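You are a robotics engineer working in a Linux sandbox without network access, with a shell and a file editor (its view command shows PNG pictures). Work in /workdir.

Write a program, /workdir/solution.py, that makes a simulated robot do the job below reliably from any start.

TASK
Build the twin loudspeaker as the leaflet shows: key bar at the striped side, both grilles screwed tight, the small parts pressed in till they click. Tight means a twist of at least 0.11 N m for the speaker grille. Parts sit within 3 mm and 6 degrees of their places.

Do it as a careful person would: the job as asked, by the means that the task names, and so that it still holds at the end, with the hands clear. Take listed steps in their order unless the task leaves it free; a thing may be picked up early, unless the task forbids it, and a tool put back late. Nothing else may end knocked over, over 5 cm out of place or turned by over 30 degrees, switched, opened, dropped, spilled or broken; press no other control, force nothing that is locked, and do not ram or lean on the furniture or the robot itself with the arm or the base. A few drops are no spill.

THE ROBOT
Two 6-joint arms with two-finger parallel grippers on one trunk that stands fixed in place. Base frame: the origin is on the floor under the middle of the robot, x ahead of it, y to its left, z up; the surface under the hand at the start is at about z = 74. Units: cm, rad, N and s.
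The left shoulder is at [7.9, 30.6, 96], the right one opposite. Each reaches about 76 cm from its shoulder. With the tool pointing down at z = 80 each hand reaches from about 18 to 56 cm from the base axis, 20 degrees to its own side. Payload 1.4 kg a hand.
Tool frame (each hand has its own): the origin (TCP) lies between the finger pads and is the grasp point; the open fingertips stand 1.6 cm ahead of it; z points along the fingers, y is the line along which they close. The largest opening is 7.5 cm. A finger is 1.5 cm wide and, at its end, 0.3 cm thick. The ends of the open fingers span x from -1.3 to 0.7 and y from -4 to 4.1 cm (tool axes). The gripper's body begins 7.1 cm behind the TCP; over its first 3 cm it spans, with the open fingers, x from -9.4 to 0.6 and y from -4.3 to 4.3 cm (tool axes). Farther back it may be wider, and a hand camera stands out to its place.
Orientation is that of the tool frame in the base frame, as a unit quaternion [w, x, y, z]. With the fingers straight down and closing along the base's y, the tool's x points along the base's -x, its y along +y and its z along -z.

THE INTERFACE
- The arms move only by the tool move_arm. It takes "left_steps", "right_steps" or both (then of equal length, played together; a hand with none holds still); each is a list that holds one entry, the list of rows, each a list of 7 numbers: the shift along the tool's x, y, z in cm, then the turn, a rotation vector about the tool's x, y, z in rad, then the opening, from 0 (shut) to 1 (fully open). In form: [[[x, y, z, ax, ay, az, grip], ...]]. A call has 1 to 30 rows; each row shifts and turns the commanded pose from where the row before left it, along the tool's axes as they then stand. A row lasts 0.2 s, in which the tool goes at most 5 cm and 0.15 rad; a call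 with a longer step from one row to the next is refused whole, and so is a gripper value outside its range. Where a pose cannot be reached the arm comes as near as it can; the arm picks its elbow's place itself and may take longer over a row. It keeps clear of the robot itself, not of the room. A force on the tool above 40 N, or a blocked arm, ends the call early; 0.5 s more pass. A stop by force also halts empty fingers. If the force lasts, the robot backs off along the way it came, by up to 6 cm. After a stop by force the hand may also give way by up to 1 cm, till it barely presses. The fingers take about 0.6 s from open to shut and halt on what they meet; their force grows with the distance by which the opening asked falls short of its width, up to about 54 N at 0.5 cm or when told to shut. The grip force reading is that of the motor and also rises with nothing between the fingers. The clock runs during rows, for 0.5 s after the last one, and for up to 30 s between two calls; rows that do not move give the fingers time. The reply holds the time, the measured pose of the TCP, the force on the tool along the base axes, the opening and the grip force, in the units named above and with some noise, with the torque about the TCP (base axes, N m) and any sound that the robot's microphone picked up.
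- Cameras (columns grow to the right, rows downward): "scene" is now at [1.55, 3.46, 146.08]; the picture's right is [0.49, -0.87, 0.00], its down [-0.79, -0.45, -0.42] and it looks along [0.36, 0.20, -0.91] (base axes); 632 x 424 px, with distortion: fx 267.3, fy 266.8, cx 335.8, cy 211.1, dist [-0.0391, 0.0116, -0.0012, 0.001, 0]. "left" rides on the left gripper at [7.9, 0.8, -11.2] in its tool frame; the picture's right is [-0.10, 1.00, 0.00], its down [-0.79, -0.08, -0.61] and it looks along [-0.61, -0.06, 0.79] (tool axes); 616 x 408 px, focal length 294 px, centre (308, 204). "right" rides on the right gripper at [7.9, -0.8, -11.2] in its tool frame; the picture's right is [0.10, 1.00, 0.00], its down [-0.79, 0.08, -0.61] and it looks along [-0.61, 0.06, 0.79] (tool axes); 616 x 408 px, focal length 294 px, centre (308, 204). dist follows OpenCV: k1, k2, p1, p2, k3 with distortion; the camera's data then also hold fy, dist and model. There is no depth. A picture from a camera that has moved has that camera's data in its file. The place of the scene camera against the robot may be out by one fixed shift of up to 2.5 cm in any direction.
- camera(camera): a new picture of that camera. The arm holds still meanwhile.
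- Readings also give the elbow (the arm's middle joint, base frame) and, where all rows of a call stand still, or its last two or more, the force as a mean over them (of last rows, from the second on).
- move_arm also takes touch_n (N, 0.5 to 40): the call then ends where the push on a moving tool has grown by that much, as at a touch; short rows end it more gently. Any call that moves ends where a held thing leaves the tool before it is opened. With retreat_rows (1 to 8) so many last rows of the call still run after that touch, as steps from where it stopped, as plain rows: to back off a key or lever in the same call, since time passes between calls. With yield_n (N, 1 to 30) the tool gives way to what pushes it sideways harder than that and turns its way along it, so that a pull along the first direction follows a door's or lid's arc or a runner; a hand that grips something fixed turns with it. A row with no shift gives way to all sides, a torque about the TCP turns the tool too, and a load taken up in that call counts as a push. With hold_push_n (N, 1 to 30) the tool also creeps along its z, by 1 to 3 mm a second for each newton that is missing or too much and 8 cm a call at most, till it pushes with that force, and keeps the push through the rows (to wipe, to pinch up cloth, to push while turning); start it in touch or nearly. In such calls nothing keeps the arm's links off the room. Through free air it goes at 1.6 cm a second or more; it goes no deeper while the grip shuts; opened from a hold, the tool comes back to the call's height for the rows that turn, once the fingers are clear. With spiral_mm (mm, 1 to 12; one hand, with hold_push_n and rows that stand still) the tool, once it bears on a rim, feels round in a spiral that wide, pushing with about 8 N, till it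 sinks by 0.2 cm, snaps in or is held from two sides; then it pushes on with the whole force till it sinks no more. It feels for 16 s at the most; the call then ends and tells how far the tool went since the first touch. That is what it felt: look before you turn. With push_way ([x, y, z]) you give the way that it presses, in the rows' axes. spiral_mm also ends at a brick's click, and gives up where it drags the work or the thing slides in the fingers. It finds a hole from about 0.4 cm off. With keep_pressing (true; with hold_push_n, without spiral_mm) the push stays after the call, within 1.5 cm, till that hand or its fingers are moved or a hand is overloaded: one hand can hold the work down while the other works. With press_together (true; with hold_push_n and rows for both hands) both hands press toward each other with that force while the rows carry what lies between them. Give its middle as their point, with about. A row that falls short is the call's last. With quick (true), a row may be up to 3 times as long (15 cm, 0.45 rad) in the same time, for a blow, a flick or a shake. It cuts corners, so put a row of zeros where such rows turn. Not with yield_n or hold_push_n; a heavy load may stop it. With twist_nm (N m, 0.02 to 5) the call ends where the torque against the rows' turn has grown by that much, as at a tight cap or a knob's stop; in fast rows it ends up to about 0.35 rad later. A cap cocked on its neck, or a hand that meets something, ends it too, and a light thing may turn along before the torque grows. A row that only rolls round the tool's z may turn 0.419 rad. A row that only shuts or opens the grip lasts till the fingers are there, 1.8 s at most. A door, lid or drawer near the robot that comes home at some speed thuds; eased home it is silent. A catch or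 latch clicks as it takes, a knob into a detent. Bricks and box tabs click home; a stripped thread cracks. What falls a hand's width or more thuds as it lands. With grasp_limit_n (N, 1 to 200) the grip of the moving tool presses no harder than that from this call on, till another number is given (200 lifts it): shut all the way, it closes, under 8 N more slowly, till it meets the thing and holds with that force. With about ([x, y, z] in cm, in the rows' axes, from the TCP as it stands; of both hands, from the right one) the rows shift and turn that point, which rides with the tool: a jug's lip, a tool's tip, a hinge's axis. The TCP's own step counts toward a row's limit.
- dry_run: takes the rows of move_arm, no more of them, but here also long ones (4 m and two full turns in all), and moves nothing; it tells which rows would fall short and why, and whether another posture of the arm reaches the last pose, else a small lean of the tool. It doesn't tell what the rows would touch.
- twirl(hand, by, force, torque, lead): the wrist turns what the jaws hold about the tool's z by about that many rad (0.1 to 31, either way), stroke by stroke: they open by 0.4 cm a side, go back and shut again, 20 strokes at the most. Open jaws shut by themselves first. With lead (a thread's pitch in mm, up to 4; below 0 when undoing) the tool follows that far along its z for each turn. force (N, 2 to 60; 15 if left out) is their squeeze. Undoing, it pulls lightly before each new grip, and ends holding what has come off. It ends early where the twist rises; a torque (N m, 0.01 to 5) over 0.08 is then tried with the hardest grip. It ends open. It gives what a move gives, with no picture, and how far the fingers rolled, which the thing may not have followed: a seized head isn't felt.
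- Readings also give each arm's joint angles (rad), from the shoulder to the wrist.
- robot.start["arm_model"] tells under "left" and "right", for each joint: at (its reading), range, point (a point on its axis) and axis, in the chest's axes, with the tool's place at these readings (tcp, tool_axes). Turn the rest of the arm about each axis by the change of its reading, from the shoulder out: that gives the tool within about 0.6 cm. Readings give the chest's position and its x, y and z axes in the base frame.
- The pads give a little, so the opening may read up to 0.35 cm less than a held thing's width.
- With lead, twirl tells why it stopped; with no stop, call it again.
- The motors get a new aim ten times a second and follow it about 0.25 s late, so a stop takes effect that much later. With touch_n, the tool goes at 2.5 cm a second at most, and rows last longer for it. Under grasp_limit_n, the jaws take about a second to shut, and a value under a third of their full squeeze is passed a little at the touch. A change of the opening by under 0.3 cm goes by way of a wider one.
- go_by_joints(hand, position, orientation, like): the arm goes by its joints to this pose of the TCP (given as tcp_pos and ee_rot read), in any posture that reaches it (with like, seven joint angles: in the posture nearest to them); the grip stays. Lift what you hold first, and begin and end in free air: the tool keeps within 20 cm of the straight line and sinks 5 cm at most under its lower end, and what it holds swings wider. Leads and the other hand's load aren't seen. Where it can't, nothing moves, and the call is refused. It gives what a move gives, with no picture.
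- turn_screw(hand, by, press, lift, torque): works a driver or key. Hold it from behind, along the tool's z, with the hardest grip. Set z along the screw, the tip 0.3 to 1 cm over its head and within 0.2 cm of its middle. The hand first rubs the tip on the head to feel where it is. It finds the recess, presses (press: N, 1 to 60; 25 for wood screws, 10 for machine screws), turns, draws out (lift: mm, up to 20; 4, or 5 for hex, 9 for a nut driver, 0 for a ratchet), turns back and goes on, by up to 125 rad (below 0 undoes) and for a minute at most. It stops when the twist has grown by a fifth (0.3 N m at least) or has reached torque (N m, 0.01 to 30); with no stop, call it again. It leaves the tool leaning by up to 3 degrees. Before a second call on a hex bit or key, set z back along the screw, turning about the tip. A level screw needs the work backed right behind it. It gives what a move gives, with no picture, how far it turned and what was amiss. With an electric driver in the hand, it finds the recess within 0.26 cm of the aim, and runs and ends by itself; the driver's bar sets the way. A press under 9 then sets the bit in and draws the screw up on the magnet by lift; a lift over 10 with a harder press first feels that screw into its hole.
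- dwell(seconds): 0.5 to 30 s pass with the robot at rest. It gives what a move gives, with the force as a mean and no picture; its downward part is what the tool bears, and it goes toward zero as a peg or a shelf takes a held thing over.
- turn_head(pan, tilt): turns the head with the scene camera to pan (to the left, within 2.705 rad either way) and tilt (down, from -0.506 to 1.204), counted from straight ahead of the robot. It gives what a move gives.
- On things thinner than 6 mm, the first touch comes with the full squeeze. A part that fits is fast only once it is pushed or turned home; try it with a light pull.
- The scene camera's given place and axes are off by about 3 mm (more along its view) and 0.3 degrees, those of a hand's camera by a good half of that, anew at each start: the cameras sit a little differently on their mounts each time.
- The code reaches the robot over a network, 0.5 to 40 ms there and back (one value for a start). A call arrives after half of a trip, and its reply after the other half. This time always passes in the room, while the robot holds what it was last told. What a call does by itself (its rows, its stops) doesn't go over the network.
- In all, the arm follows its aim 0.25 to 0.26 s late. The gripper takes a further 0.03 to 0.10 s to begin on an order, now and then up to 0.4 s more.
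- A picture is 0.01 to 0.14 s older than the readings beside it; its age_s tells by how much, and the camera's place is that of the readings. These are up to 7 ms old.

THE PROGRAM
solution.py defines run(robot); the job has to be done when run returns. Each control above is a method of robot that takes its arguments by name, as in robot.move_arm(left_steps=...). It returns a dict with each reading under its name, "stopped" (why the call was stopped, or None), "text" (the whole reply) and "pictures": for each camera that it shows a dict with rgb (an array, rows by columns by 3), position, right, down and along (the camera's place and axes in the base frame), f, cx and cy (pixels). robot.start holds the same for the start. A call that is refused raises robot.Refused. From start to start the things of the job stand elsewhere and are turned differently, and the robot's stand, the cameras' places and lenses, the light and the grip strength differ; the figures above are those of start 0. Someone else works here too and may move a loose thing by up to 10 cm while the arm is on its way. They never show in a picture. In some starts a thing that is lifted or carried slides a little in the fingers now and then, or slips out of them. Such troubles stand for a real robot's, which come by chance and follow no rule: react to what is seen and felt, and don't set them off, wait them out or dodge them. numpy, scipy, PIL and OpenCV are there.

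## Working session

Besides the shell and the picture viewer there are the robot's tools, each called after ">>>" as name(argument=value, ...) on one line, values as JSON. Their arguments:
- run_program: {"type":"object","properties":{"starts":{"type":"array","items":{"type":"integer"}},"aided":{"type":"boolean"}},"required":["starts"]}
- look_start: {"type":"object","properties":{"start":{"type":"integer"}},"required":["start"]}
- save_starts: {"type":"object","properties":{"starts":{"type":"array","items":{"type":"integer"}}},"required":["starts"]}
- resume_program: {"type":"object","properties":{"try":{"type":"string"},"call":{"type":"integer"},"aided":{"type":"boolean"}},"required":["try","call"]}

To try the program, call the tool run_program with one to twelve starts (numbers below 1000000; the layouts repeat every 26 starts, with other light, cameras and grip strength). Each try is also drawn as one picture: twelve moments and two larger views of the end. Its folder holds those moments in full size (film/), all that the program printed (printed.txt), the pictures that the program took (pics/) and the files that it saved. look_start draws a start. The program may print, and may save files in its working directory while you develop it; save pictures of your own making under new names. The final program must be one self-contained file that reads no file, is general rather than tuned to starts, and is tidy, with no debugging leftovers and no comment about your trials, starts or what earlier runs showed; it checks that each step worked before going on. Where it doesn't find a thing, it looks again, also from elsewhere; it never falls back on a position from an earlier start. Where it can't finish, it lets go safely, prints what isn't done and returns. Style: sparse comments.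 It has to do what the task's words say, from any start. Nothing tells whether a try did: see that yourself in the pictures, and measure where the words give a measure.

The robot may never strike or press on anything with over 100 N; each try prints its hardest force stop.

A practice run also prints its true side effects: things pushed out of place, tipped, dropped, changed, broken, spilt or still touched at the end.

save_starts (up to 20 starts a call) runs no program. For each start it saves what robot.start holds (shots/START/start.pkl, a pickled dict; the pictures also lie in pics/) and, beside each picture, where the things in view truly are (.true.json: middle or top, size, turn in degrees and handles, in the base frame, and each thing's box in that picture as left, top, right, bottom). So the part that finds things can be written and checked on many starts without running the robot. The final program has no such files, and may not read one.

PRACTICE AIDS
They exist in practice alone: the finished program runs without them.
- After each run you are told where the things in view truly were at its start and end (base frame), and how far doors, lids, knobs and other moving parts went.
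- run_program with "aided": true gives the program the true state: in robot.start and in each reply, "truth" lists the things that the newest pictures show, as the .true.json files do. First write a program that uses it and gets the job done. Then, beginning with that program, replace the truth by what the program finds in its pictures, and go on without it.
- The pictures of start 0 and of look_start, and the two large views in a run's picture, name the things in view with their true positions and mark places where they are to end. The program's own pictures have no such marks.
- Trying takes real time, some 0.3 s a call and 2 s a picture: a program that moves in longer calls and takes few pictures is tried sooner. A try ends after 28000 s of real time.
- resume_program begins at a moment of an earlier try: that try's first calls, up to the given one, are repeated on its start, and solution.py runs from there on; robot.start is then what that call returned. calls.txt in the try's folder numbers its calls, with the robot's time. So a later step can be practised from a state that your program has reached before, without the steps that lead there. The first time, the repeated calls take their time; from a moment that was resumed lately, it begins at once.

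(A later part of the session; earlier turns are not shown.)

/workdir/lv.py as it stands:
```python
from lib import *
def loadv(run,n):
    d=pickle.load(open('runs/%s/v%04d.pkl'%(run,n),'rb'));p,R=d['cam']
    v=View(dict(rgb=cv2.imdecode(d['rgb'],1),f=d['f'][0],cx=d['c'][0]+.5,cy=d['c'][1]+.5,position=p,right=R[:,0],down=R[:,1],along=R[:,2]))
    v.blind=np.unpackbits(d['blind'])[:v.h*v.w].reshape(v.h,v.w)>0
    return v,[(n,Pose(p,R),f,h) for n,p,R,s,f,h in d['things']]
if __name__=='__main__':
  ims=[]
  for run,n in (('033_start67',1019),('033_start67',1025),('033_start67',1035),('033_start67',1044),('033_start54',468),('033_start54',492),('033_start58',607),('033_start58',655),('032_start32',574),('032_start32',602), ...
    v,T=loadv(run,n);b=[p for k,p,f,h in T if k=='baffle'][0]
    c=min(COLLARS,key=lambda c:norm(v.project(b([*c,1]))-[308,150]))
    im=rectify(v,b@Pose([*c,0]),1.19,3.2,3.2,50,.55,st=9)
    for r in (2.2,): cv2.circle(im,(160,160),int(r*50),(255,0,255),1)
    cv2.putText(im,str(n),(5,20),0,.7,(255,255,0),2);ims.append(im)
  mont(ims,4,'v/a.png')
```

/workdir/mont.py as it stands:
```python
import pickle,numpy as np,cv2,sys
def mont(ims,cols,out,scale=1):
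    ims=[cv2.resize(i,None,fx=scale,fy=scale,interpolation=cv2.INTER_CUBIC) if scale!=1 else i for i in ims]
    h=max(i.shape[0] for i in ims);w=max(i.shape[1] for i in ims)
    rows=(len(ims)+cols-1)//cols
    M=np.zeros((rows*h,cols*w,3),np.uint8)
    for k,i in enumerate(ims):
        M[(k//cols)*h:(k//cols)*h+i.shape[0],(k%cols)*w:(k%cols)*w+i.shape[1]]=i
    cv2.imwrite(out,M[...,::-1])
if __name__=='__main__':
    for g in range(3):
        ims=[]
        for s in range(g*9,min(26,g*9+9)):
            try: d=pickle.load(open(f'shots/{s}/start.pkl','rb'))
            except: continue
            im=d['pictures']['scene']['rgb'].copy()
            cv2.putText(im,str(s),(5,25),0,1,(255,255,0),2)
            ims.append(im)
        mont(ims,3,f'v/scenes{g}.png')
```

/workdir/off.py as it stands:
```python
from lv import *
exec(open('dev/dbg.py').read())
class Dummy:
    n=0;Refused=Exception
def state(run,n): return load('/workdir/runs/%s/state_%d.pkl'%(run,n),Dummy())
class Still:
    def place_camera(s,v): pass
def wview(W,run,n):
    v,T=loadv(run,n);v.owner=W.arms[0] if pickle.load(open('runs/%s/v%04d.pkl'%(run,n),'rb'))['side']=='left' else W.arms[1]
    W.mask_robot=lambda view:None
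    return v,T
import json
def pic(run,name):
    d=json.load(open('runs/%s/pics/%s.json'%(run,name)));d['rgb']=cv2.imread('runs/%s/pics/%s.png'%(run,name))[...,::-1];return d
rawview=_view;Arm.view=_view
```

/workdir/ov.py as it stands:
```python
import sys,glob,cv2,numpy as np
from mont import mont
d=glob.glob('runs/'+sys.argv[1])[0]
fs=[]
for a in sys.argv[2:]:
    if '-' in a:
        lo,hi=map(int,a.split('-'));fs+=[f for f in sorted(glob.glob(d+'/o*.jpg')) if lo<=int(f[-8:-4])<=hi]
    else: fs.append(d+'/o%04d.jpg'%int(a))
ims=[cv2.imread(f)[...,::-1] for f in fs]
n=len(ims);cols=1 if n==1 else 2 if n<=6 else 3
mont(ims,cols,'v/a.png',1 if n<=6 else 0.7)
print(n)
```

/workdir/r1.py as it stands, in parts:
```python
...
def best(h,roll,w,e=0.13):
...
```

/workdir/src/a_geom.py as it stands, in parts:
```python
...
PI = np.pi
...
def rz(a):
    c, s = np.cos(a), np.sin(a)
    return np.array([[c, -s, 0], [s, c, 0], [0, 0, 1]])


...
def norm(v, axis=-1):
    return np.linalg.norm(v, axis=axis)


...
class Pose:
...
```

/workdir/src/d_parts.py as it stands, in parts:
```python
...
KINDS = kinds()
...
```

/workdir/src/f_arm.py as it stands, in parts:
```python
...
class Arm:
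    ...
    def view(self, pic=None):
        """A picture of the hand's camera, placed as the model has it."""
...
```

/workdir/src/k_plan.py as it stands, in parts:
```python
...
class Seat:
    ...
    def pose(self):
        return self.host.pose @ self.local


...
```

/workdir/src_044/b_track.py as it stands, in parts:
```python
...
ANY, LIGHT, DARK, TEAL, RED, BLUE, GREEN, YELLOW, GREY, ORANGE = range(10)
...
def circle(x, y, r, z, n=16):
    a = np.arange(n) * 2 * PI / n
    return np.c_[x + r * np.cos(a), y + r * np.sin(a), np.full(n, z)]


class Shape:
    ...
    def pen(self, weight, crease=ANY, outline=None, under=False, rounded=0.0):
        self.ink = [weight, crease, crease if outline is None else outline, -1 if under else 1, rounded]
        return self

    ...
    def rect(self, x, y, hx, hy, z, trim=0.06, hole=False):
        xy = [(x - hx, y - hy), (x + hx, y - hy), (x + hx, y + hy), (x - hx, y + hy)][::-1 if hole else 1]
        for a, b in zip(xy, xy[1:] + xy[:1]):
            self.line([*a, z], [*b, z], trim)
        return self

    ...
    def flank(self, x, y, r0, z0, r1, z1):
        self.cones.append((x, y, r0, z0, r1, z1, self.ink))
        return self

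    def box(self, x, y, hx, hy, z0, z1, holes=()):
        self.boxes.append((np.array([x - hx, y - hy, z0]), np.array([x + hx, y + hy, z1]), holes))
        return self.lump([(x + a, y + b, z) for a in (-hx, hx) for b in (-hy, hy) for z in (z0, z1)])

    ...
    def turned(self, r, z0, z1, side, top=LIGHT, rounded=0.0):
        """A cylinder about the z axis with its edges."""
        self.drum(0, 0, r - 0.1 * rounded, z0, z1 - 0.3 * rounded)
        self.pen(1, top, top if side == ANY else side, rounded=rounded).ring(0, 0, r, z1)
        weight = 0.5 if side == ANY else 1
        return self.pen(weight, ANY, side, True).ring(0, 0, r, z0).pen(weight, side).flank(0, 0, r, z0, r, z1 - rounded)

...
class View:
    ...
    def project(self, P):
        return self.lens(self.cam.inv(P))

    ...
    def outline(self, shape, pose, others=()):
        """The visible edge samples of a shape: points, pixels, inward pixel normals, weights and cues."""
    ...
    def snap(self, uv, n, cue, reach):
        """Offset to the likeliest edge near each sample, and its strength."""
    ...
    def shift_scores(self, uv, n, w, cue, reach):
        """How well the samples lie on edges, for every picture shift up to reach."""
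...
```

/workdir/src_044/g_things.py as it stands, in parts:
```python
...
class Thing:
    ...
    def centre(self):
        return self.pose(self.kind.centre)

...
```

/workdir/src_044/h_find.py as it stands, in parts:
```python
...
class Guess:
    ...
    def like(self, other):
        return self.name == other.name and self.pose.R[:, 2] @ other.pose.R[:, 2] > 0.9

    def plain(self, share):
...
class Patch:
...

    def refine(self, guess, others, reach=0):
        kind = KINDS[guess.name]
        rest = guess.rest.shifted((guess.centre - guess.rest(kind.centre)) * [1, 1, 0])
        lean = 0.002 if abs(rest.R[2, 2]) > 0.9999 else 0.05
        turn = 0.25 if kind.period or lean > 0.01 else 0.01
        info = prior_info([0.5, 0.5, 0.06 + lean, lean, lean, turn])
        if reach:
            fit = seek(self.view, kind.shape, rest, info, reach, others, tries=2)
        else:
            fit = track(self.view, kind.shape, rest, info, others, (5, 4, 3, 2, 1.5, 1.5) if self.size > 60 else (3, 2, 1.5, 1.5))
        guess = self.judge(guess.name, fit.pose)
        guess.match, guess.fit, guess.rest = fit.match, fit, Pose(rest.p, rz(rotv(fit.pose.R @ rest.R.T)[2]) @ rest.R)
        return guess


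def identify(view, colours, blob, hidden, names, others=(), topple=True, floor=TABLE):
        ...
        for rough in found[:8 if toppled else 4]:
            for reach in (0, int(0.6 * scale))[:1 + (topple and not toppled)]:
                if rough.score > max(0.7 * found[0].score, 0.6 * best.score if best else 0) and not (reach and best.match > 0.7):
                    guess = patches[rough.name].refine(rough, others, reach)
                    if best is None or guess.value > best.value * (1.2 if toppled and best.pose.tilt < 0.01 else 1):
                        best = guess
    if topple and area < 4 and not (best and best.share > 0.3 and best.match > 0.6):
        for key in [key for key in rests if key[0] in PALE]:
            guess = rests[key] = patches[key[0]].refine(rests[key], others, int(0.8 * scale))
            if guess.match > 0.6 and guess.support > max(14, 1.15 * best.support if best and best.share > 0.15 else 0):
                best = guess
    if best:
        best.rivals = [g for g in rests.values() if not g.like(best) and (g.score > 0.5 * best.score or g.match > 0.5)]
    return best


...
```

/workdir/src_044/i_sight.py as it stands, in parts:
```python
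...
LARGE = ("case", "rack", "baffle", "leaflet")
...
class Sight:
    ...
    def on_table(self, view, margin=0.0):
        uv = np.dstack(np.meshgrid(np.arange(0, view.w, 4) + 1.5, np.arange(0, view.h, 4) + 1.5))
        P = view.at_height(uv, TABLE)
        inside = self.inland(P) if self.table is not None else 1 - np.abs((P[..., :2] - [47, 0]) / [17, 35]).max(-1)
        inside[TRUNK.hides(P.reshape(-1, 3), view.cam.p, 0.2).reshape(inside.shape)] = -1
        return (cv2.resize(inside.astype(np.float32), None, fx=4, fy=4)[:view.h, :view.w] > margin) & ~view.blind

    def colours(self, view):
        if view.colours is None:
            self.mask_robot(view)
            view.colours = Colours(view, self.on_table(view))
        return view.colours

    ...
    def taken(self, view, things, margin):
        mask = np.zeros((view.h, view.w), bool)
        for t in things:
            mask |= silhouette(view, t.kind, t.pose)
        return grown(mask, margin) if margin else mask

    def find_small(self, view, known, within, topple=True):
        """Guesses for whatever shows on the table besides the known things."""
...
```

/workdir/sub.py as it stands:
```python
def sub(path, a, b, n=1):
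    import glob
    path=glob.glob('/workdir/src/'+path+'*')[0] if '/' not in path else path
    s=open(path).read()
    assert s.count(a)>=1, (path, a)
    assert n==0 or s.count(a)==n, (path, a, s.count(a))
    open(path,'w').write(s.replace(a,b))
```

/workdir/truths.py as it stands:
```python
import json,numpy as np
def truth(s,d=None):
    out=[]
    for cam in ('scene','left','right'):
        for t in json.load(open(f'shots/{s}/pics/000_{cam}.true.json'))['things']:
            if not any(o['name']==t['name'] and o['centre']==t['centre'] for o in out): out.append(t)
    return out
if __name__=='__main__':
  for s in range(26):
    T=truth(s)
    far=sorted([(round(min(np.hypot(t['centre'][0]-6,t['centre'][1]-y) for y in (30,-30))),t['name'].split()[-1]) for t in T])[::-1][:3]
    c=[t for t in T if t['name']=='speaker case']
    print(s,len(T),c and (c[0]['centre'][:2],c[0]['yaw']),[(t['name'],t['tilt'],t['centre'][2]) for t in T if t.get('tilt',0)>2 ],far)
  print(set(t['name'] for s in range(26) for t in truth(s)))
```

View /workdir/v/a.png

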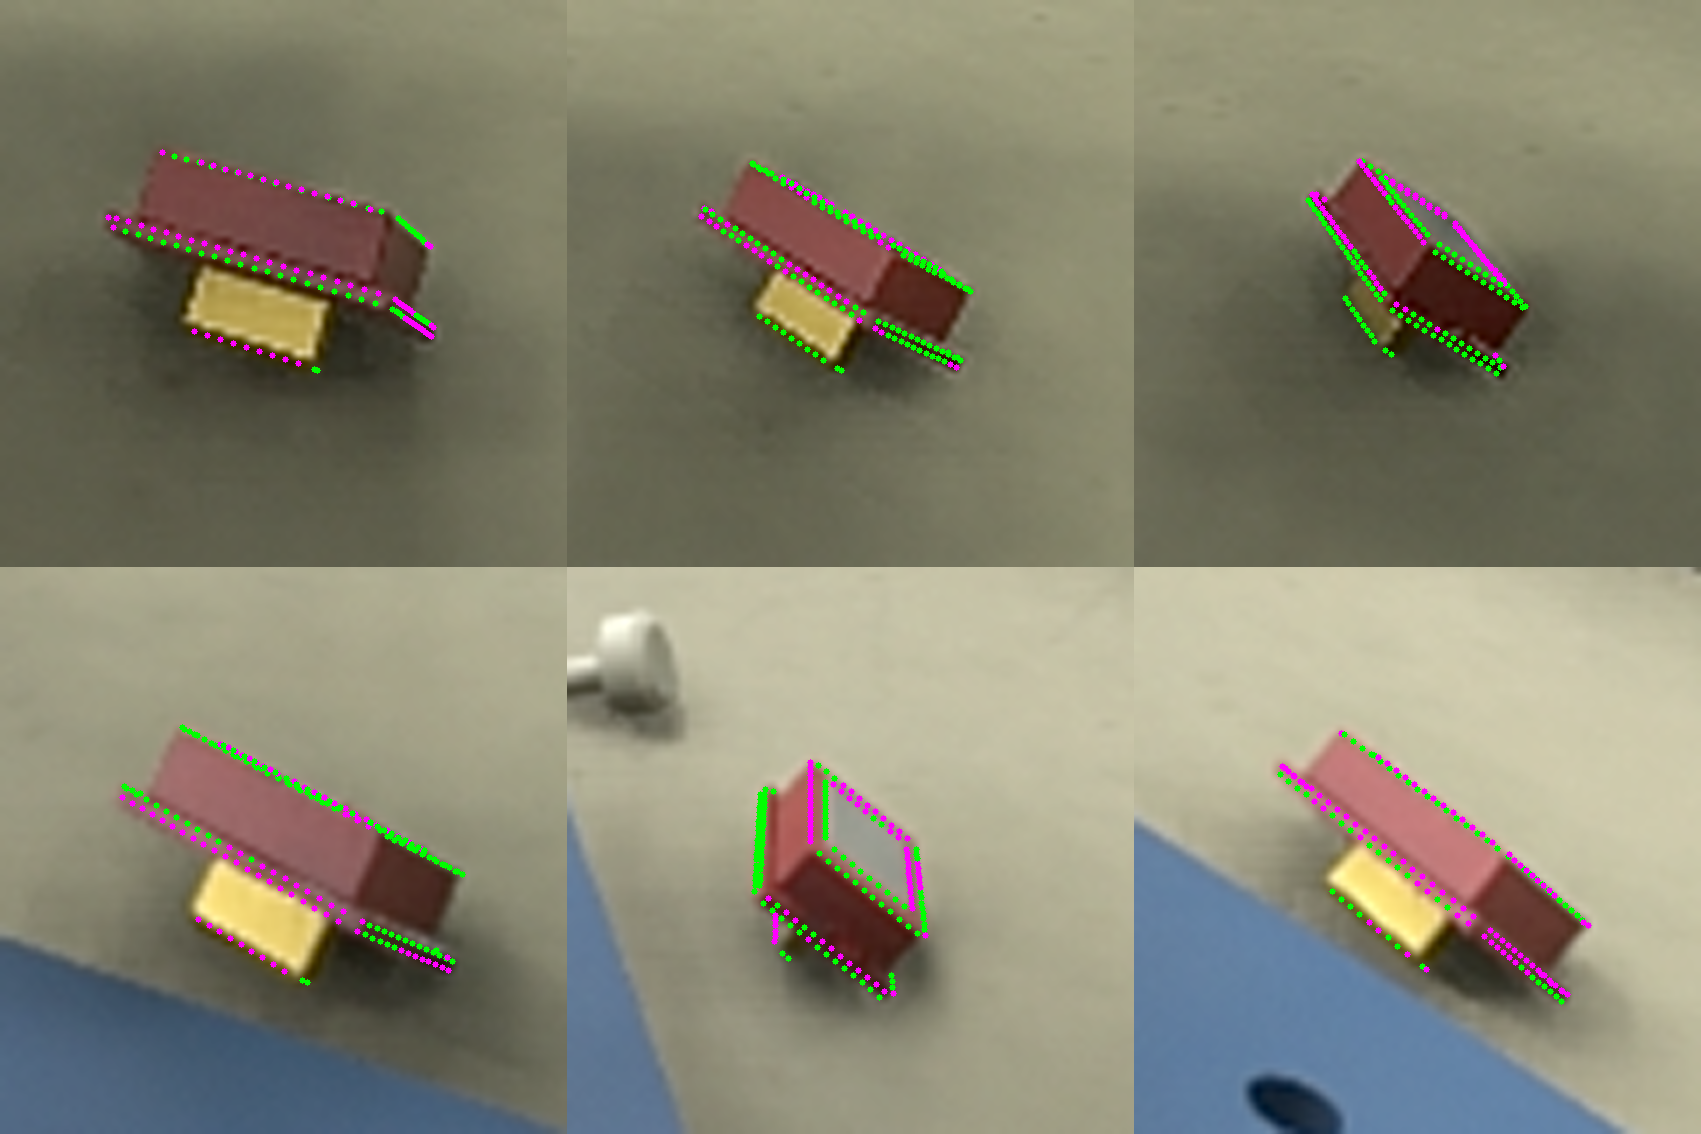

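```bash
cd /workdir; sed -n '/^FAR rivet/,$p' runs/045_start22/printed.txt | cut -c1-170 | head -75; python ov.py 045_start22 78 81 86 112 140 150 2>&1 | tail -1;  ls runs/045_start22/o0*.jpg | sed 's/.*o0//;s/.jpg//' | tr '\n' ' '
```

```text
FAR rivet at 70.9, -2.7 70.42107225777818 69
TRUTH [('push riv', [71.7, -1.9, 75.0], -148.0, 0)]
rake rivet at 70.9, -2.7 True pitch 46 [ 0.05 -0.28  1.58] depth 2.0 6.5 [0.46 0.21 0.29] [6.6 2.6 0.2] 77 
  drawn [-6.61 -2.52 -1.1 ] [ 1.2  0.8 -0.5] 80 
  rethink rivet [64.28 -3.45] 89 1 m0.40 margin 9 of 11 ['0.40/0.20'] [('tweeter', 68)]
TRUTH [('push riv', [64.7, -2.8, 74.5], -136.0, 69)]
now rivet at 49.7, -24.4 far 44.0 tilt 178
FAR pad at 74.4, 37.3 68.8203316786623 86
TRUTH [('damping ', [74.7, 38.0, 75.0], 129.0, 0)]
rake pad at 74.5, 37.3 True pitch 52 [0.05 0.28 1.58] depth 2.8 6.5 [0.21 0.03 0.16] [-0.8  0.7  1. ] 95 
  drawn [-6.25 -0.89  0.03] [ 6.4  0.3 -1.2] 98 
  rethink pad [68.94 35.31] 0 1 m0.61 margin 30 of 107 ['0.61/0.49'] [('pad', 80)]
  rethink pad [69.1  35.33] 0 2 m0.66 margin 55 of 162 ['0.61/0.49', '0.70/0.14'] [('pad', 84)]
TRUTH [('damping ', [69.3, 36.0, 75.0], 143.0, 0)]
now pad at 69.1, 35.3 far 63.3 tilt 0
FAR radio at 67.1, -8.9 64.6137415597466 106
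TRUTH [('radio mo', [67.8, -8.3, 74.7], 166.0, 0)]
rake radio at 67.3, -8.9 True pitch 32 [0.05 0.28 1.58] depth 2.4 2.5 [ 0.26  0.09 -0.47] [2.7 0.6 2.7] 114 
  drawn [-2.33 -0.82 -0.32] [6.7 2.5 0. ] 117 
  rethink radio [ 65.48 -10.04] 36 1 m0.51 margin 9 of 30 ['0.51/0.21'] [('knob', 38)]
  rethink radio [ 65.4  -10.47] 39 2 m0.55 margin 38 of 58 ['0.51/0.21', '0.61/0.34'] [('white', 67)]
  rethink rivet [64.4  -4.19] 76 1 m0.54 margin 1 of 9 ['0.54/0.01'] [('white', 70)]
  rethink rivet [57.53 -1.35] 0 1 m0.45 margin 7 of 10 ['0.45/0.19'] [('white', 64)]
  rethink rivet [64.5  -3.26] 74 1 m0.39 margin 3 of 5 ['0.39/0.18'] [('rivet', 180)]
  rethink rivet [56.11 -2.69] 89 2 m0.47 margin 4 of 12 ['0.43/0.09', '0.51/0.52'] [('white', 90)]
  rethink rivet [53.84 -2.68] 74 1 m0.50 margin 6 of 10 ['0.50/0.52'] [('rivet', 90)]
  rethink rivet [64.15 -3.71] 72 1 m0.46 margin 0 of 7 ['0.46/0.20'] [('white', 62)]
  rethink radio [65.51 -9.88] 38 1 m0.52 margin 38 of 45 ['0.52/0.29'] [('red', 65)]
  rethink rivet [57.17  2.21] 90 1 m0.57 margin 3 of 7 ['0.57/0.26'] [('white', 180)]
  rethink rivet [63.84 -4.27] 74 2 m0.45 margin 3 of 10 ['0.45/0.20', '0.45/-0.21'] [('white', 65)]
  rethink radio [65.59 -9.46] 38 2 m0.51 margin 58 of 63 ['0.53/0.28', '0.46/0.46'] [('rivet', 89)]
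  rethink knob [ 56.46 -32.21] 0 1 m0.73 margin 11 of 39 ['0.73/0.39'] [('knob', 40)]
  rethink white [ 66.11 -24.5 ] 0 1 m0.84 margin 11 of 30 ['0.84/0.80'] [('white', 62)]
  rethink rivet [64.87 -3.4 ] 78 3 m0.69 margin 35 of 68 ['0.65/0.15', '0.74/0.08', '0.66/0.08'] [('white', 71)]
  rethink knob [ 55.98 -32.89] 0 2 m0.73 margin 37 of 75 ['0.73/0.39', '0.73/0.22'] [('knob', 42)]
  rethink radio [ 65.46 -10.18] 37 1 m0.59 margin 7 of 37 ['0.59/0.41'] [('knob', 34)]
  rethink white [ 65.76 -25.07] 0 2 m0.78 margin 27 of 67 ['0.84/0.80', '0.75/0.60'] [('white', 61)]
  rethink knob [ 61.13 -12.11] 33 2 m0.81 margin 2 of 57 ['0.83/0.00', '0.80/0.00'] [('radio', 34)]
  rethink radio [65.57 -9.96] 38 1 m0.53 margin 10 of 22 ['0.53/0.25'] [('knob', 43)]
  rethink radio [ 65.58 -10.1 ] 37 2 m0.55 margin 26 of 47 ['0.53/0.25', '0.57/0.25'] [('knob', 53)]
  rethink radio [65.53 -9.92] 33 3 m0.53 margin 46 of 69 ['0.53/0.24', '0.57/0.25', '0.47/0.50'] [('knob', 46)]
  rethink radio [ 64.93 -10.03] 105 1 m0.51 margin 1 of 11 ['0.51/0.07'] [('white', 0)]
  rethink radio [65.57 -9.94] 39 1 m0.52 margin 43 of 68 ['0.52/0.38'] [('radio', 0)]
  rethink rivet [ 54.06 -10.  ] 90 1 m0.35 margin 4 of 8 ['0.35/0.18'] [('white', 90)]
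  rethink knob [51.09 -1.15] 51 1 m0.64 margin 3 of 10 ['0.64/0.64'] [('white', 90)]
  rethink radio [64.55 -9.53] 99 1 m0.69 margin 0 of 10 ['0.69/0.31'] [('radio', 36)]
  rethink radio [64.95 -9.7 ] 102 1 m0.65 margin 6 of 19 ['0.65/0.30'] [('radio', 37)]
  rethink radio [ 63.21 -11.06] 109 1 m0.54 margin 3 of 16 ['0.54/0.24'] [('radio', 33)]
  rethink radio [67.   -8.31] 37 1 m0.42 margin 1 of 14 ['0.42/0.25'] [('white', 63)]
  rethink white [65.32 -2.26] 64 1 m0.65 margin 2 of 12 ['0.65/-0.08'] [('rivet', 0)]
  rethink red [66.73 -8.6 ] 0 1 m0.20 margin 3 of 4 ['0.20/0.20'] [('red', 62)]
  rethink white [65.6  -9.42] 65 2 m0.49 margin 4 of 12 ['0.61/-0.16', '0.38/-0.27'] [('rivet', 180)]
  rethink rivet [64.09 -3.71] 87 1 m0.50 margin 3 of 19 ['0.50/0.18'] [('white', 68)]
  rethink rivet [65.23 -3.28] 0 2 m0.28 margin -1 of -1 ['0.41/-0.13', '0.20/-0.13'] [('white', 64)]
  rethink rivet [64.02 -3.74] 86 2 m0.53 margin 13 of 35 ['0.53/0.18', '0.53/0.04'] [('rivet', 89)]
  rethink rivet [63.58 -8.64] 180 3 m0.49 margin 1 of 10 ['0.29/0.40', '0.71/0.02', '0.47/0.01'] [('white', 62)]
  rethink rivet [ 64.48 -10.85] 75 1 m0.81 margin 3 of 13 ['0.81/0.64'] [('white', 90)]
  rethink white [60.45 13.62] 88 1 m0.73 margin 2 of 6 ['0.73/0.06'] [('rivet', 74)]
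  rethink rivet [64.08 -4.25] 92 3 m0.51 margin 11 of 33 ['0.52/0.09', '0.52/0.04', '0.46/-0.20'] [('white', 63)]
  rethink radio [65.44 -9.98] 37 1 m0.54 margin 21 of 27 ['0.54/0.21'] [('red', 65)]
  rethink knob [61.62 -7.7 ] 43 1 m0.70 margin 3 of 9 ['0.70/-0.00'] [('rivet', 92)]
  rethink rivet [64.45 -3.6 ] 71 1 m0.71 margin 11 of 16 ['0.71/-0.05'] [('white', 66)]
  rethink radio [65.5  -9.95] 39 1 m0.52 margin 9 of 23 ['0.52/0.33'] [('knob', 47)]
  rethink rivet [64.28 -3.73] 69 2 m0.67 margin 14 of 31 ['0.70/-0.06', '0.64/0.14'] [('white', 61)]
  rethink radio [65.13 -9.16] 105 1 m0.53 margin 6 of 14 ['0.53/0.24'] [('rivet', 72)]
  rethink rivet [ 41.81 -11.28] 0 1 m0.60 margin 1 of 16 ['0.60/-0.10'] [('knob', 0)]
  rethink radio [65.11 -9.15] 103 2 m0.52 margin 11 of 25 ['0.53/0.24', '0.52/0.18'] [('white', 64)]
  rethink radio [65.61 -9.94] 40 3 m0.49 margin 23 of 56 ['0.40/-0.44', '0.44/-0.37', '0.53/0.41'] [('radio', 101)]
  rethink white [45.52  0.23] 90 1 m0.53 margin 4 of 16 ['0.53/0.69'] [('white', 64)]
  rethink knob [ 40.81 -14.32] 0 1 m0.56 margin 8 of 17 ['0.56/-0.07'] [('rivet', 74)]
  rethink battery [ 62.12 -17.57] 88 1 m0.62 margin 14 of 222 ['0.62/0.66'] [('battery', 180)]
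  rethink rivet [67.42 -7.95] 0 1 m0.57 margin 4 of 14 ['0.57/-0.08'] [('radio', 0)]
  rethink rivet [67.3  0.9] 78 1 m0.57 margin 1 of 11 ['0.57/0.12'] [('white', 0)]
  rethink rivet [67.42 -7.95] 0 1 m0.57 margin 3 of 14 ['0.57/-0.08'] [('white', 0)]
  rethink white [65.99 -2.57] 0 1 m0.50 margin 2 of 10 ['0.50/-0.37'] [('white', 62)]
TypeError: 'NoneType' object is not subscriptable
000 012 014 016 018 020 022 026 028 030 032 034 036 040 042 044 046 048 050 055 057 059 061 063 065 067 069 073 078 081 086 093 096 099 104 106 112 115 118 123 125 129 131 133 135 137 139 141 143 145 147 149 151 153 155 157 159 161 163 165 167 169 171 175 177 179 181 183 185 187 189 191 193 195 197 201 203 205 207 209 211 213 215 217 219 221 
```

```bash
cd /workdir; python ov.py 045_start22 69 86 129 131 133 139 147 161 177; sed -n '/^bearings/,/^FAR rivet/p' runs/045_start22/printed.txt | cut -c1-700 | tail -32 | cut -c1-150; python truths.py 22 2>/dev/null | cut -c1-120 | head -24
```

```text
9
bearings True 0 38
  rethink battery [54.87 53.64] 0 1 m0.78 margin 31 of 116 ['0.78/0.55'] [('battery', 180)]
  rethink amplifier [69.95 21.63] 0 1 m0.47 margin 134 of 134 ['0.47/0.46'] []
  rethink pad [74.23 37.54] 0 1 m0.82 margin 24 of 83 ['0.82/0.55'] [('pad', 82)]
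  rethink pad [36.97 35.38] 0 1 m0.84 margin 42 of 115 ['0.84/0.86'] [('pad', 74)]
  rethink amplifier [70.02 21.5 ] 0 2 m0.49 margin 226 of 226 ['0.46/0.46', '0.55/0.38'] []
  rethink driver [35.38 12.42] 0 1 m0.82 margin 17 of 122 ['0.82/0.85'] [('driver', 67)]
  rethink radio [66.98 -8.86] 0 1 m0.58 margin 25 of 33 ['0.58/0.46'] [('red', 0)]
  rethink yellow [66.45  8.17] 0 1 m0.79 margin 12 of 31 ['0.79/0.98'] [('yellow', 66)]
  rethink rivet [70.99 -2.59] 0 1 m0.72 margin 9 of 23 ['0.72/0.29'] [('knob', 0)]
  rethink radio [67.17 -8.9 ] 0 2 m0.70 margin 94 of 130 ['0.58/0.46', '0.76/0.68'] [('radio', 40)]
  rethink rivet [71.06 -2.65] 0 2 m0.76 margin 31 of 50 ['0.72/0.29', '0.79/0.24'] [('knob', 0)]
  rethink grille [ 41.74 -41.81] 0 1 m0.89 margin 51 of 141 ['0.89/0.57'] [('grille', 97)]
  rethink rivet [ 42.56 -31.76] 0 1 m0.61 margin 12 of 26 ['0.61/0.49'] [('rivet', 91)]
  rethink rivet [ 46.95 -25.37] 0 1 m0.68 margin 16 of 27 ['0.68/0.45'] [('rivet', 76)]
  rethink knob [ 55.98 -32.93] 0 1 m0.78 margin 13 of 38 ['0.78/0.56'] [('knob', 78)]
  rethink rivet [ 48.51 -30.34] 0 1 m0.56 margin 5 of 28 ['0.56/0.73'] [('white', 0)]
  rethink white [ 65.66 -25.19] 0 1 m0.84 margin 14 of 27 ['0.84/0.78'] [('white', 180)]
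  rethink rivet [ 49.88 -24.31] 180 1 m0.80 margin 11 of 11 ['0.80/0.12'] []
  rethink rivet [ 48.82 -30.31] 0 2 m0.31 margin 3 of 14 ['0.56/0.73', '0.12/-0.17'] [('rivet', 73)]
  rethink grille [ 36.42 -29.01] 0 1 m0.90 margin 52 of 129 ['0.90/0.53'] [('grille', 87)]
  rethink red [ 32.14 -19.84] 0 1 m0.77 margin 8 of 32 ['0.77/0.73'] [('red', 180)]
  rethink rivet [ 49.74 -24.45] 180 2 m0.67 margin 15 of 29 ['0.81/0.12', '0.61/-0.02'] [('white', 180)]
  rethink red [ 32.09 -19.82] 0 2 m0.69 margin 17 of 56 ['0.78/0.73', '0.63/0.33'] [('red', 64)]
  rethink tweeter [40.13 -5.09] 0 1 m0.79 margin 3 of 20 ['0.79/-0.00'] [('knob', 0)]
  rethink driver [ 40.94 -12.44] 0 1 m0.90 margin 27 of 149 ['0.90/0.90'] [('driver', 60)]
  rethink tube [ 46.86 -11.38] 0 1 m0.69 margin 31 of 57 ['0.69/0.65'] [('tube', 86)]
  rethink tweeter [40.01 -5.5 ] 0 1 m0.75 margin 12 of 52 ['0.75/0.66'] [('tweeter', 74)]
[leaflet at 87.9, 3.3, case at 53.3, 9.5, rack at 58.0, -15.7, baffle at 46.2, 35.1, battery at 54.9, 53.6, pad at 74.5, 37.3, pad at 36.9, 35.4, ampl
== state inspected after call 69 real 179 s, cpu 38
FAR rivet at 70.9, -2.7 70.42107225777818 69
0 16 ([40.6, 34.0], -96.0) [] [(63, 'pad'), (62, 'tube'), (56, 'pack')]
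1 16 ([62.1, -3.2], -93.0) [] [(67, 'driver'), (62, 'case'), (60, 'pad')]
2 16 ([53.0, 5.0], -90.0) [] [(55, 'tweeter'), (53, 'case'), (52, 'rivet')]
3 16 ([59.7, 8.7], -139.0) [] [(67, 'grille'), (65, 'board'), (62, 'rivet')]
4 16 ([54.5, 14.0], 98.0) [] [(72, 'module'), (68, 'pack'), (66, 'tweeter')]
5 16 ([53.0, 15.0], -90.0) [('tweeter', 3, 75.1)] [(66, 'driver'), (65, 'button'), (62, 'rivet')]
6 16 ([55.4, 5.0], 91.0) [] [(62, 'module'), (61, 'rivet'), (59, 'pad')]
7 16 ([53.8, 10.2], -98.0) [] [(61, 'tube'), (61, 'module'), (54, 'plate')]
8 16 ([54.8, -4.7], -92.0) [] [(60, 'driver'), (55, 'case'), (54, 'pad')]
9 16 ([57.0, 14.8], 0.0) [('radio module', 38, 74.9)] [(74, 'driver'), (66, 'tweeter'), (65, 'pad')]
10 16 ([53.0, 5.0], -90.0) [] [(67, 'module'), (65, 'tweeter'), (61, 'driver')]
11 16 ([52.9, 3.7], -92.0) [] [(69, 'driver'), (67, 'rivet'), (63, 'driver')]
12 16 ([54.7, 5.9], 107.0) [] [(72, 'module'), (60, 'rivet'), (59, 'rivet')]
13 16 ([55.6, 7.7], -64.0) [] [(72, 'driver'), (61, 'pad'), (54, 'pack')]
14 16 ([54.7, 6.5], -89.0) [] [(61, 'module'), (54, 'case'), (53, 'pad')]
15 16 ([58.3, -3.7], 100.0) [] [(64, 'pad'), (59, 'case'), (56, 'grille')]
16 16 ([52.4, 3.5], -89.0) [] [(64, 'rivet'), (64, 'rivet'), (60, 'pad')]
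17 16 ([50.6, 5.9], -88.0) [] [(65, 'tweeter'), (63, 'driver'), (58, 'tube')]
18 16 ([54.7, 17.1], -93.0) [] [(72, 'pad'), (64, 'tweeter'), (64, 'tube')]
19 16 ([53.0, 10.0], -90.0) [] [(68, 'driver'), (63, 'pack'), (57, 'plate')]
20 16 ([28.6, -26.1], 75.0) [] [(58, 'pad'), (53, 'driver'), (50, 'pack')]
21 16 ([40.2, 29.1], 6.0) [] [(63, 'tube'), (61, 'driver'), (54, 'driver')]
22 16 ([54.0, 10.0], -104.0) [] [(71, 'rivet'), (69, 'pad'), (65, 'module')]
23 16 ([53.0, 10.0], -90.0) [] [(64, 'rivet'), (59, 'board'), (58, 'tube')]
```

View /workdir/v/a.png

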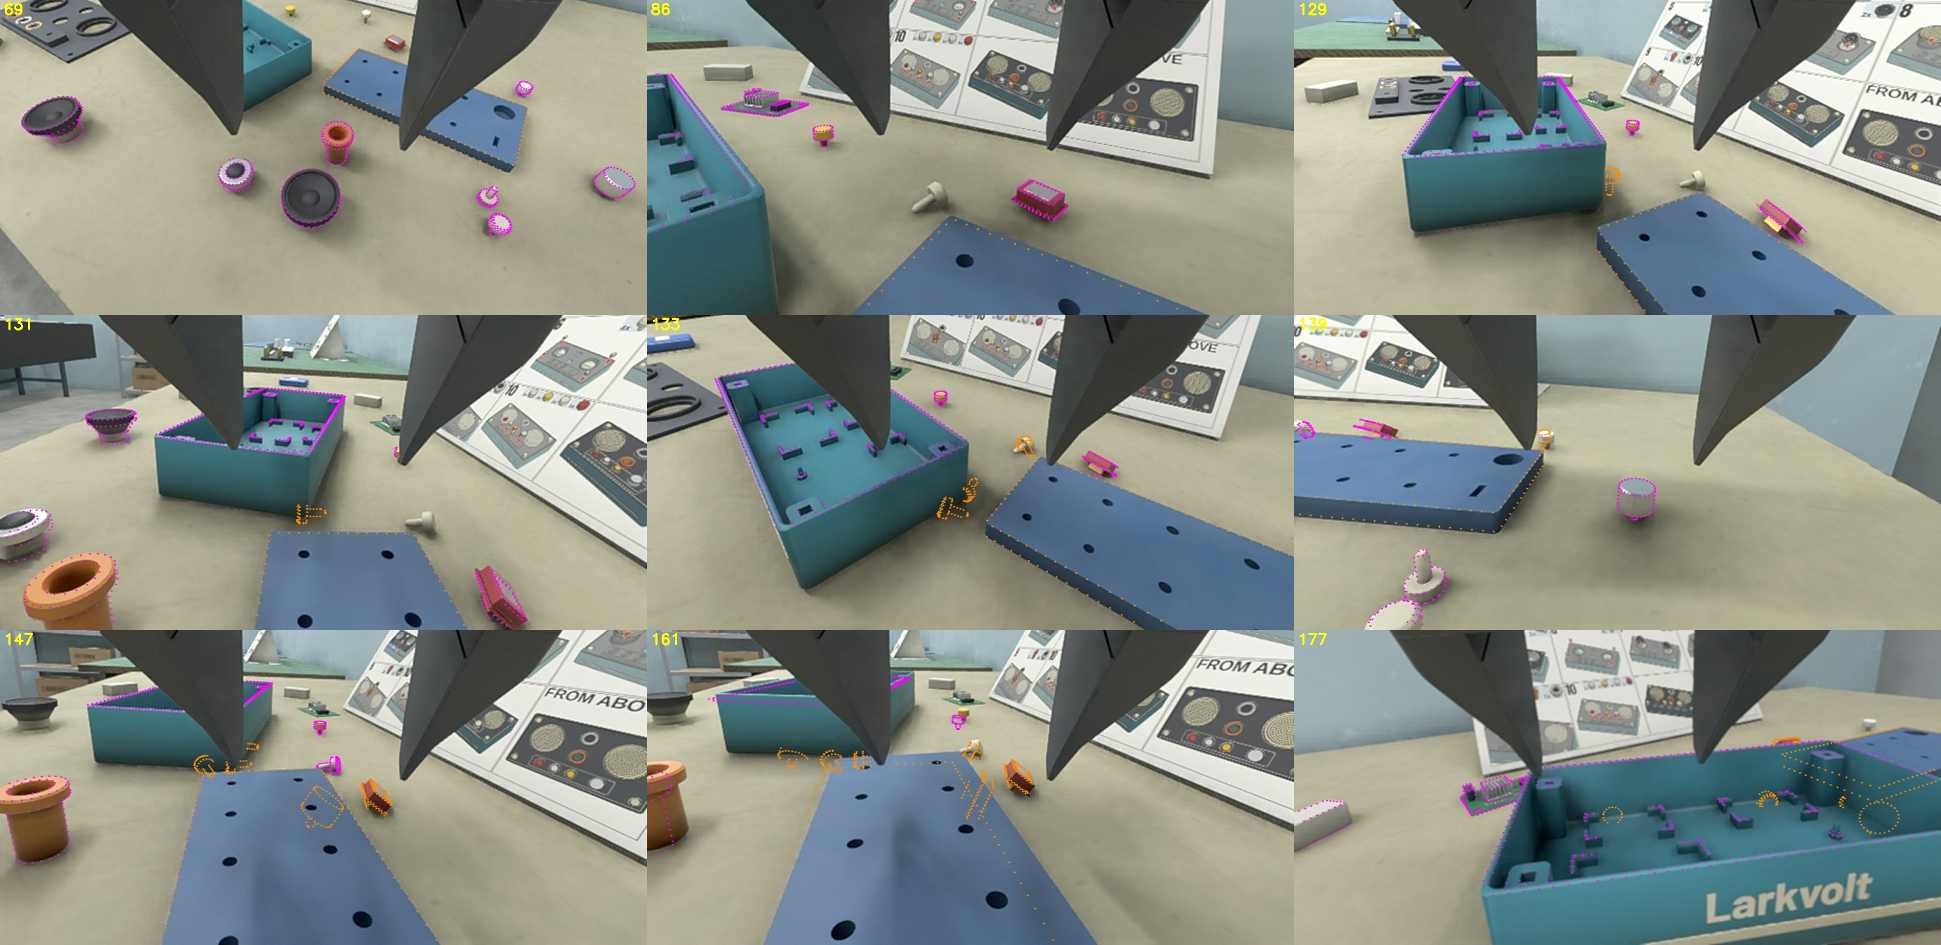

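```bash
cd /workdir; python - <<'E'
from sub import sub
sub('d_','''    S.box(0, 0, 0.8, 1.12, 0.7, 1.35).pen(1, LIGHT, RED).rect(0, 0, 0.8, 1.12, 1.35)
''','''    S.box(0, 0, 0.8, 1.12, 0.7, 1.35).pen(1, LIGHT, RED).rect(0, 0, 0.8, 1.12, 1.35).pen(1)
    for a, b in product((1, -1), repeat=2):
        S.flank(a * 0.77, b * 1.09, 0.035, 0.75, 0.035, 1.3).flank(a * 0.12, b * 0.57, 0.035, 0.08, 0.035, 0.55)
''')
E
python r4.py | awk 'NR%2'; cat > r5.py <<'E'
from off import *
from mont import mont
ims=[]
print([round(np.degrees(np.arccos(R[2,2]))) for R in KINDS['rivet'].rests])
for run,st,spot,ns in (('045_start22',69,(64.3,-3.5),[86,125,129,131,133,141]),):
  W=state(run,st);spot=np.array(spot)
  for n in ns:
    v,T=wview(W,run,n)
    known=[t for t in W.things if t.name in LARGE]
    col=W.colours(v);hidden=~W.on_table(v,1.9)|W.taken(v,known,2);odd=(col.fore>.5)&~hidden
    c=v.project(np.r_[spot,74.7]).astype(int);h=35;k=7
    im=cv2.getRectSubPix((255*(v.rgb/255.)**.75).astype(np.uint8),(2*h+1,2*h+1),tuple(map(float,c)));im=cv2.resize(im,None,fx=k,fy=k,interpolation=cv2.INTER_CUBIC)
    m=cv2.resize(cv2.getRectSubPix(odd.astype(np.uint8)*255,(2*h+1,2*h+1),tuple(map(float,c))),im.shape[:2],interpolation=0);im[m>0,2]//=2
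    for g in W.find_small(v,known,45):
        if norm(g.centre[:2]-spot)<2.5:
                print(n,g.name,g.centre,'yaw %.0f tilt %.0f m%.2f share %.2f seen %.2f'%(np.degrees(g.pose.yaw),np.degrees(g.pose.tilt),g.match,g.share,g.seen))
                P,uv,nn,w,cue=v.outline(KINDS[g.name].shape,g.pose);d,gg=v.snap(uv,nn,cue,1.5);m=gg*gg/(gg*gg+4)*np.exp(-(d/.9)**2)
                for p,mm in zip(uv,m): cv2.circle(im,tuple(np.rint((p-c+h+.5)*k).astype(int)),3,(0,255,0) if mm>.5 else (255,0,255),-1)
    ims.append(im[::-1,::-1].copy())
mont(ims,3,'v/a.png')
E
python r5.py
```

```text
93 radio [ 66.29 -35.22  74.81] yaw -27 tilt 33 m0.51 share 0.28 seen 1.00
72 radio [ 70.99 -34.64  75.15] yaw 40 tilt 37 m0.58 share 0.30 seen 1.00
74 radio [ 71.57 -34.75  74.8 ] yaw -47 tilt 37 m0.59 share 0.33 seen 1.00
123 radio [65.63 -9.98 74.8 ] yaw -20 tilt 36 m0.55 share 0.22 seen 1.00
125 radio [ 65.41 -10.48  74.75] yaw -17 tilt 39 m0.61 share 0.34 seen 1.00
129 radio [ 64.93 -10.32  75.18] yaw 69 tilt 36 m0.52 share 0.29 seen 1.00
[0, 74, 90, 180]
86 rivet [64.3  -3.44 74.71] yaw 132 tilt 89 m0.40 share 0.20 seen 1.00
125 rivet [63.96 -3.66 74.62] yaw -167 tilt 77 m0.39 share 0.15 seen 1.00
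129 rivet [64.51 -3.28 74.6 ] yaw 134 tilt 76 m0.40 share 0.18 seen 1.00
133 rivet [64.26 -3.64 74.65] yaw 141 tilt 74 m0.44 share 0.22 seen 1.00
```

View /workdir/v/a.png

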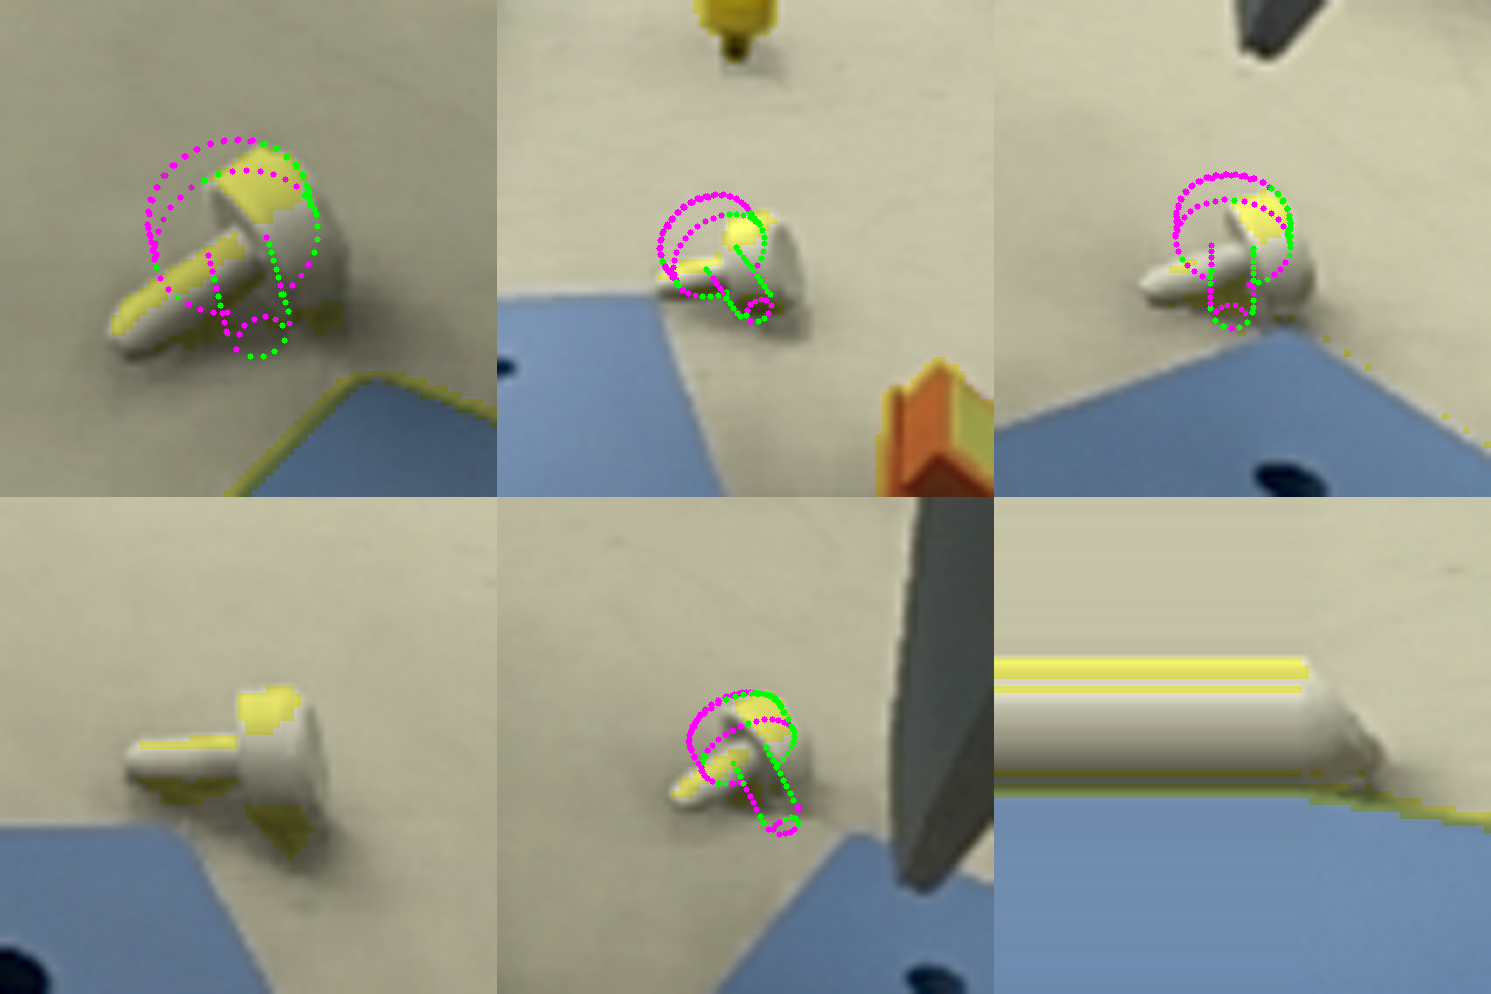

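```bash
cd /workdir; cp -r src src_045; python - <<'E'
from sub import sub
sub('h_','''        return self.name == other.name and self.pose.R[:, 2] @ other.pose.R[:, 2] > 0.9
''','''        x, _, z = (self.pose.R * other.pose.R).sum(0)
        return self.name == other.name and z > 0.9 and (abs(x) > 0.7 or not KINDS[self.name].period)
''')
sub('h_','''    def refine(self, guess, others, reach=0):
''','''    def turned(self, guess, others, reach):
        """A toppled thing's guess, turned the way that its edges fit best."""
        def score(pose):
            _, uv, n, w, cue = self.view.outline(KINDS[guess.name].shape, pose, others)
            return self.view.shift_scores(uv, n, w, cue, reach).max() * w.sum() ** 0.5 if len(w) > 5 else 0

        poses = [Pose(guess.centre, rz(turn)) @ Pose(-guess.centre) @ guess.rest for turn in np.arange(14) * PI / 7]
        return Guess(guess.name, max(poses, key=score), 0, 0)

    def refine(self, guess, others, reach=0):
''')
sub('h_','''            guess = rests[key] = patches[key[0]].refine(rests[key], others, int(0.8 * scale))
''','''            patch, reach = patches[key[0]], int(0.8 * scale)
            guess = rests[key] = patch.refine(patch.turned(rests[key], others, reach) if 0.3 < key[1] < 1.45 else rests[key], others, reach)
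''')
E
time python r5.py; cat idt.py | head -40; cat idw.py | head -40
```

```text
[0, 74, 90, 180]
86 rivet [64.31 -3.69 74.76] yaw 54 tilt 65 m0.68 share 0.18 seen 1.00
125 rivet [63.96 -3.66 74.62] yaw -167 tilt 77 m0.39 share 0.15 seen 1.00
129 rivet [64.22 -3.89 74.76] yaw 54 tilt 67 m0.64 share 0.07 seen 1.00
133 rivet [64.26 -3.64 74.65] yaw 141 tilt 74 m0.44 share 0.22 seen 1.00
# offline identify at a spot
from pin import *
def prep(v):
    uv=np.dstack(np.meshgrid(np.arange(v.w),np.arange(v.h)));P=v.at_height(uv,TABLE)
    seed=(np.abs(P[...,0]-47)<28)&(np.abs(P[...,1])<75)&~v.blind
    col=Colours(v,seed);hid=v.blind.copy();oth=[]
    for n,p,s,f,h in v.things:
        if n in LARGE: hid|=grown(silhouette(v,KINDS[n],p),2);oth.append((KINDS[n].shape,p,.12))
    return col,hid,oth
def at(run,x,y,n=3):
    c=sorted((norm(pickle.load(open(f,'rb'))['cam'][0]-[x,y,75]),f) for f in glob.glob('runs/%s/v*.pkl'%run));out=[]
    for d,f in c:
        v=loadv(f);P=np.array([x,y,75.]);u=v.project(P)
        if v.cam.inv(P)[2]<3 or not v.clear(u,12) or d>34: continue
        col,hid,oth=prep(v);B=blobs((col.fore>.5)&~hid,3);s=v.f[0]/v.cam.inv(P)[2]
        B=[b for b in B if norm(np.argwhere(b).mean(0)[::-1]-u)<1.8*s]
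        if not B: continue
        t=time.time();g=identify(v,col,B[0],hid,SMALL,oth,not os.environ.get("UP"))
        print(run,f[-8:-4],'d%.0f'%d,'px',B[0].sum(),g and (g.name,'tilt %.0f'%np.degrees(g.pose.tilt),'score %.0f share %.2f match %.2f seen %.2f'%(g.score,g.share,g.match,g.seen)),'%.1fs'%(time.time()-t))
        h=2.4*s;box=(u[0]-h,u[1]-h,u[0]+h,u[1]+h)
        out.append(draw(v,[(KINDS[g.name].shape,g.pose)] if g else [],k=130/h,box=box,gam=.9))
        v.rgb=np.dstack([col.fore*255]*3).astype(np.uint8);out.append(draw(v,[],k=130/h,box=box,gam=1))
        if len(out)>=2*n: break
    return out
if __name__=='__main__':
    a=sys.argv[1:];ims=[]
    for i in range(0,len(a),3): ims+=at(a[i],float(a[i+1]),float(a[i+2]),int(os.environ.get('N',3)))
    mont(ims,6,'v/a.png')
# cross-view test of hypotheses on recorded inspection views
from off import *
import os,re
def views(run,lo,hi): return [n for n in sorted(int(f[1:5]) for f in os.listdir('runs/'+run) if re.match(r'v\d+.pkl',f)) if lo<=n<=hi]
def collect(run,st,P,lo=0,hi=None,most=6):
    W=state(run,st);P=np.array(P);out=[]
    known=[t for t in W.things if t.name in LARGE or norm(t.centre-P)>2.5]
    for n in views(run,lo,hi or st):
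        v,T=wview(W,run,n)
        if norm(v.cam.p-P)>36 or v.cam.inv(P)[2]<5 or not v.clear(v.project(P),15) or not W.in_sight(v,P[None],W.things,10)[0]: continue
        G=[g for g in W.find_small(v,known,40) if norm(g.centre-P)<2.5]
        hidden=v.blind|W.taken(v,known,2)
        out.append((n,(v,hidden,W.covers(v,P,3,among=known)),G))
        if len(out)>=most: break
    return out
def show(g): return '%s/%d m%.2f c%.0f s%.0f sh%.2f'%(g.name,np.degrees(g.pose.tilt),g.match,g.fit.count,g.score,g.share)
def test(*a,**k):
    C=collect(*a,**k);print('==',a)
    for n,l,G in C: print(n,'d%.0f el%.0f'%(norm(l[0].cam.p-a[2]),np.degrees(np.arcsin(unit(l[0].cam.p-a[2])[2]))),[show(g)+' r%d'%len(g.rivals) for g in G])
    for i in range(len(C)-1):
        gs=[r for c in C[i:i+2] for g in c[2] for r in [g]+g.rivals]
        if not gs: continue
        t=time.time();best,m=weigh([c[1] for c in C[i:i+2]],gs)
        T=sorted(weigh.trials,key=lambda t:-t[0]);sec=[x for x in T if not x[1][-1].like(best[-1])][:1]
        print('  ',C[i][0],C[i+1][0],'margin %.0f of %.0f'%(m,T[0][0]),[show(g) for g in best],'vs',[show(g) for s in sec for g in s[1]],'%.1fs'%(time.time()-t))
if __name__=='__main__':
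    W=state('036_start30',161);print(W.things)
real	0m50.415s
user	0m50.469s
sys	0m0.140s
```

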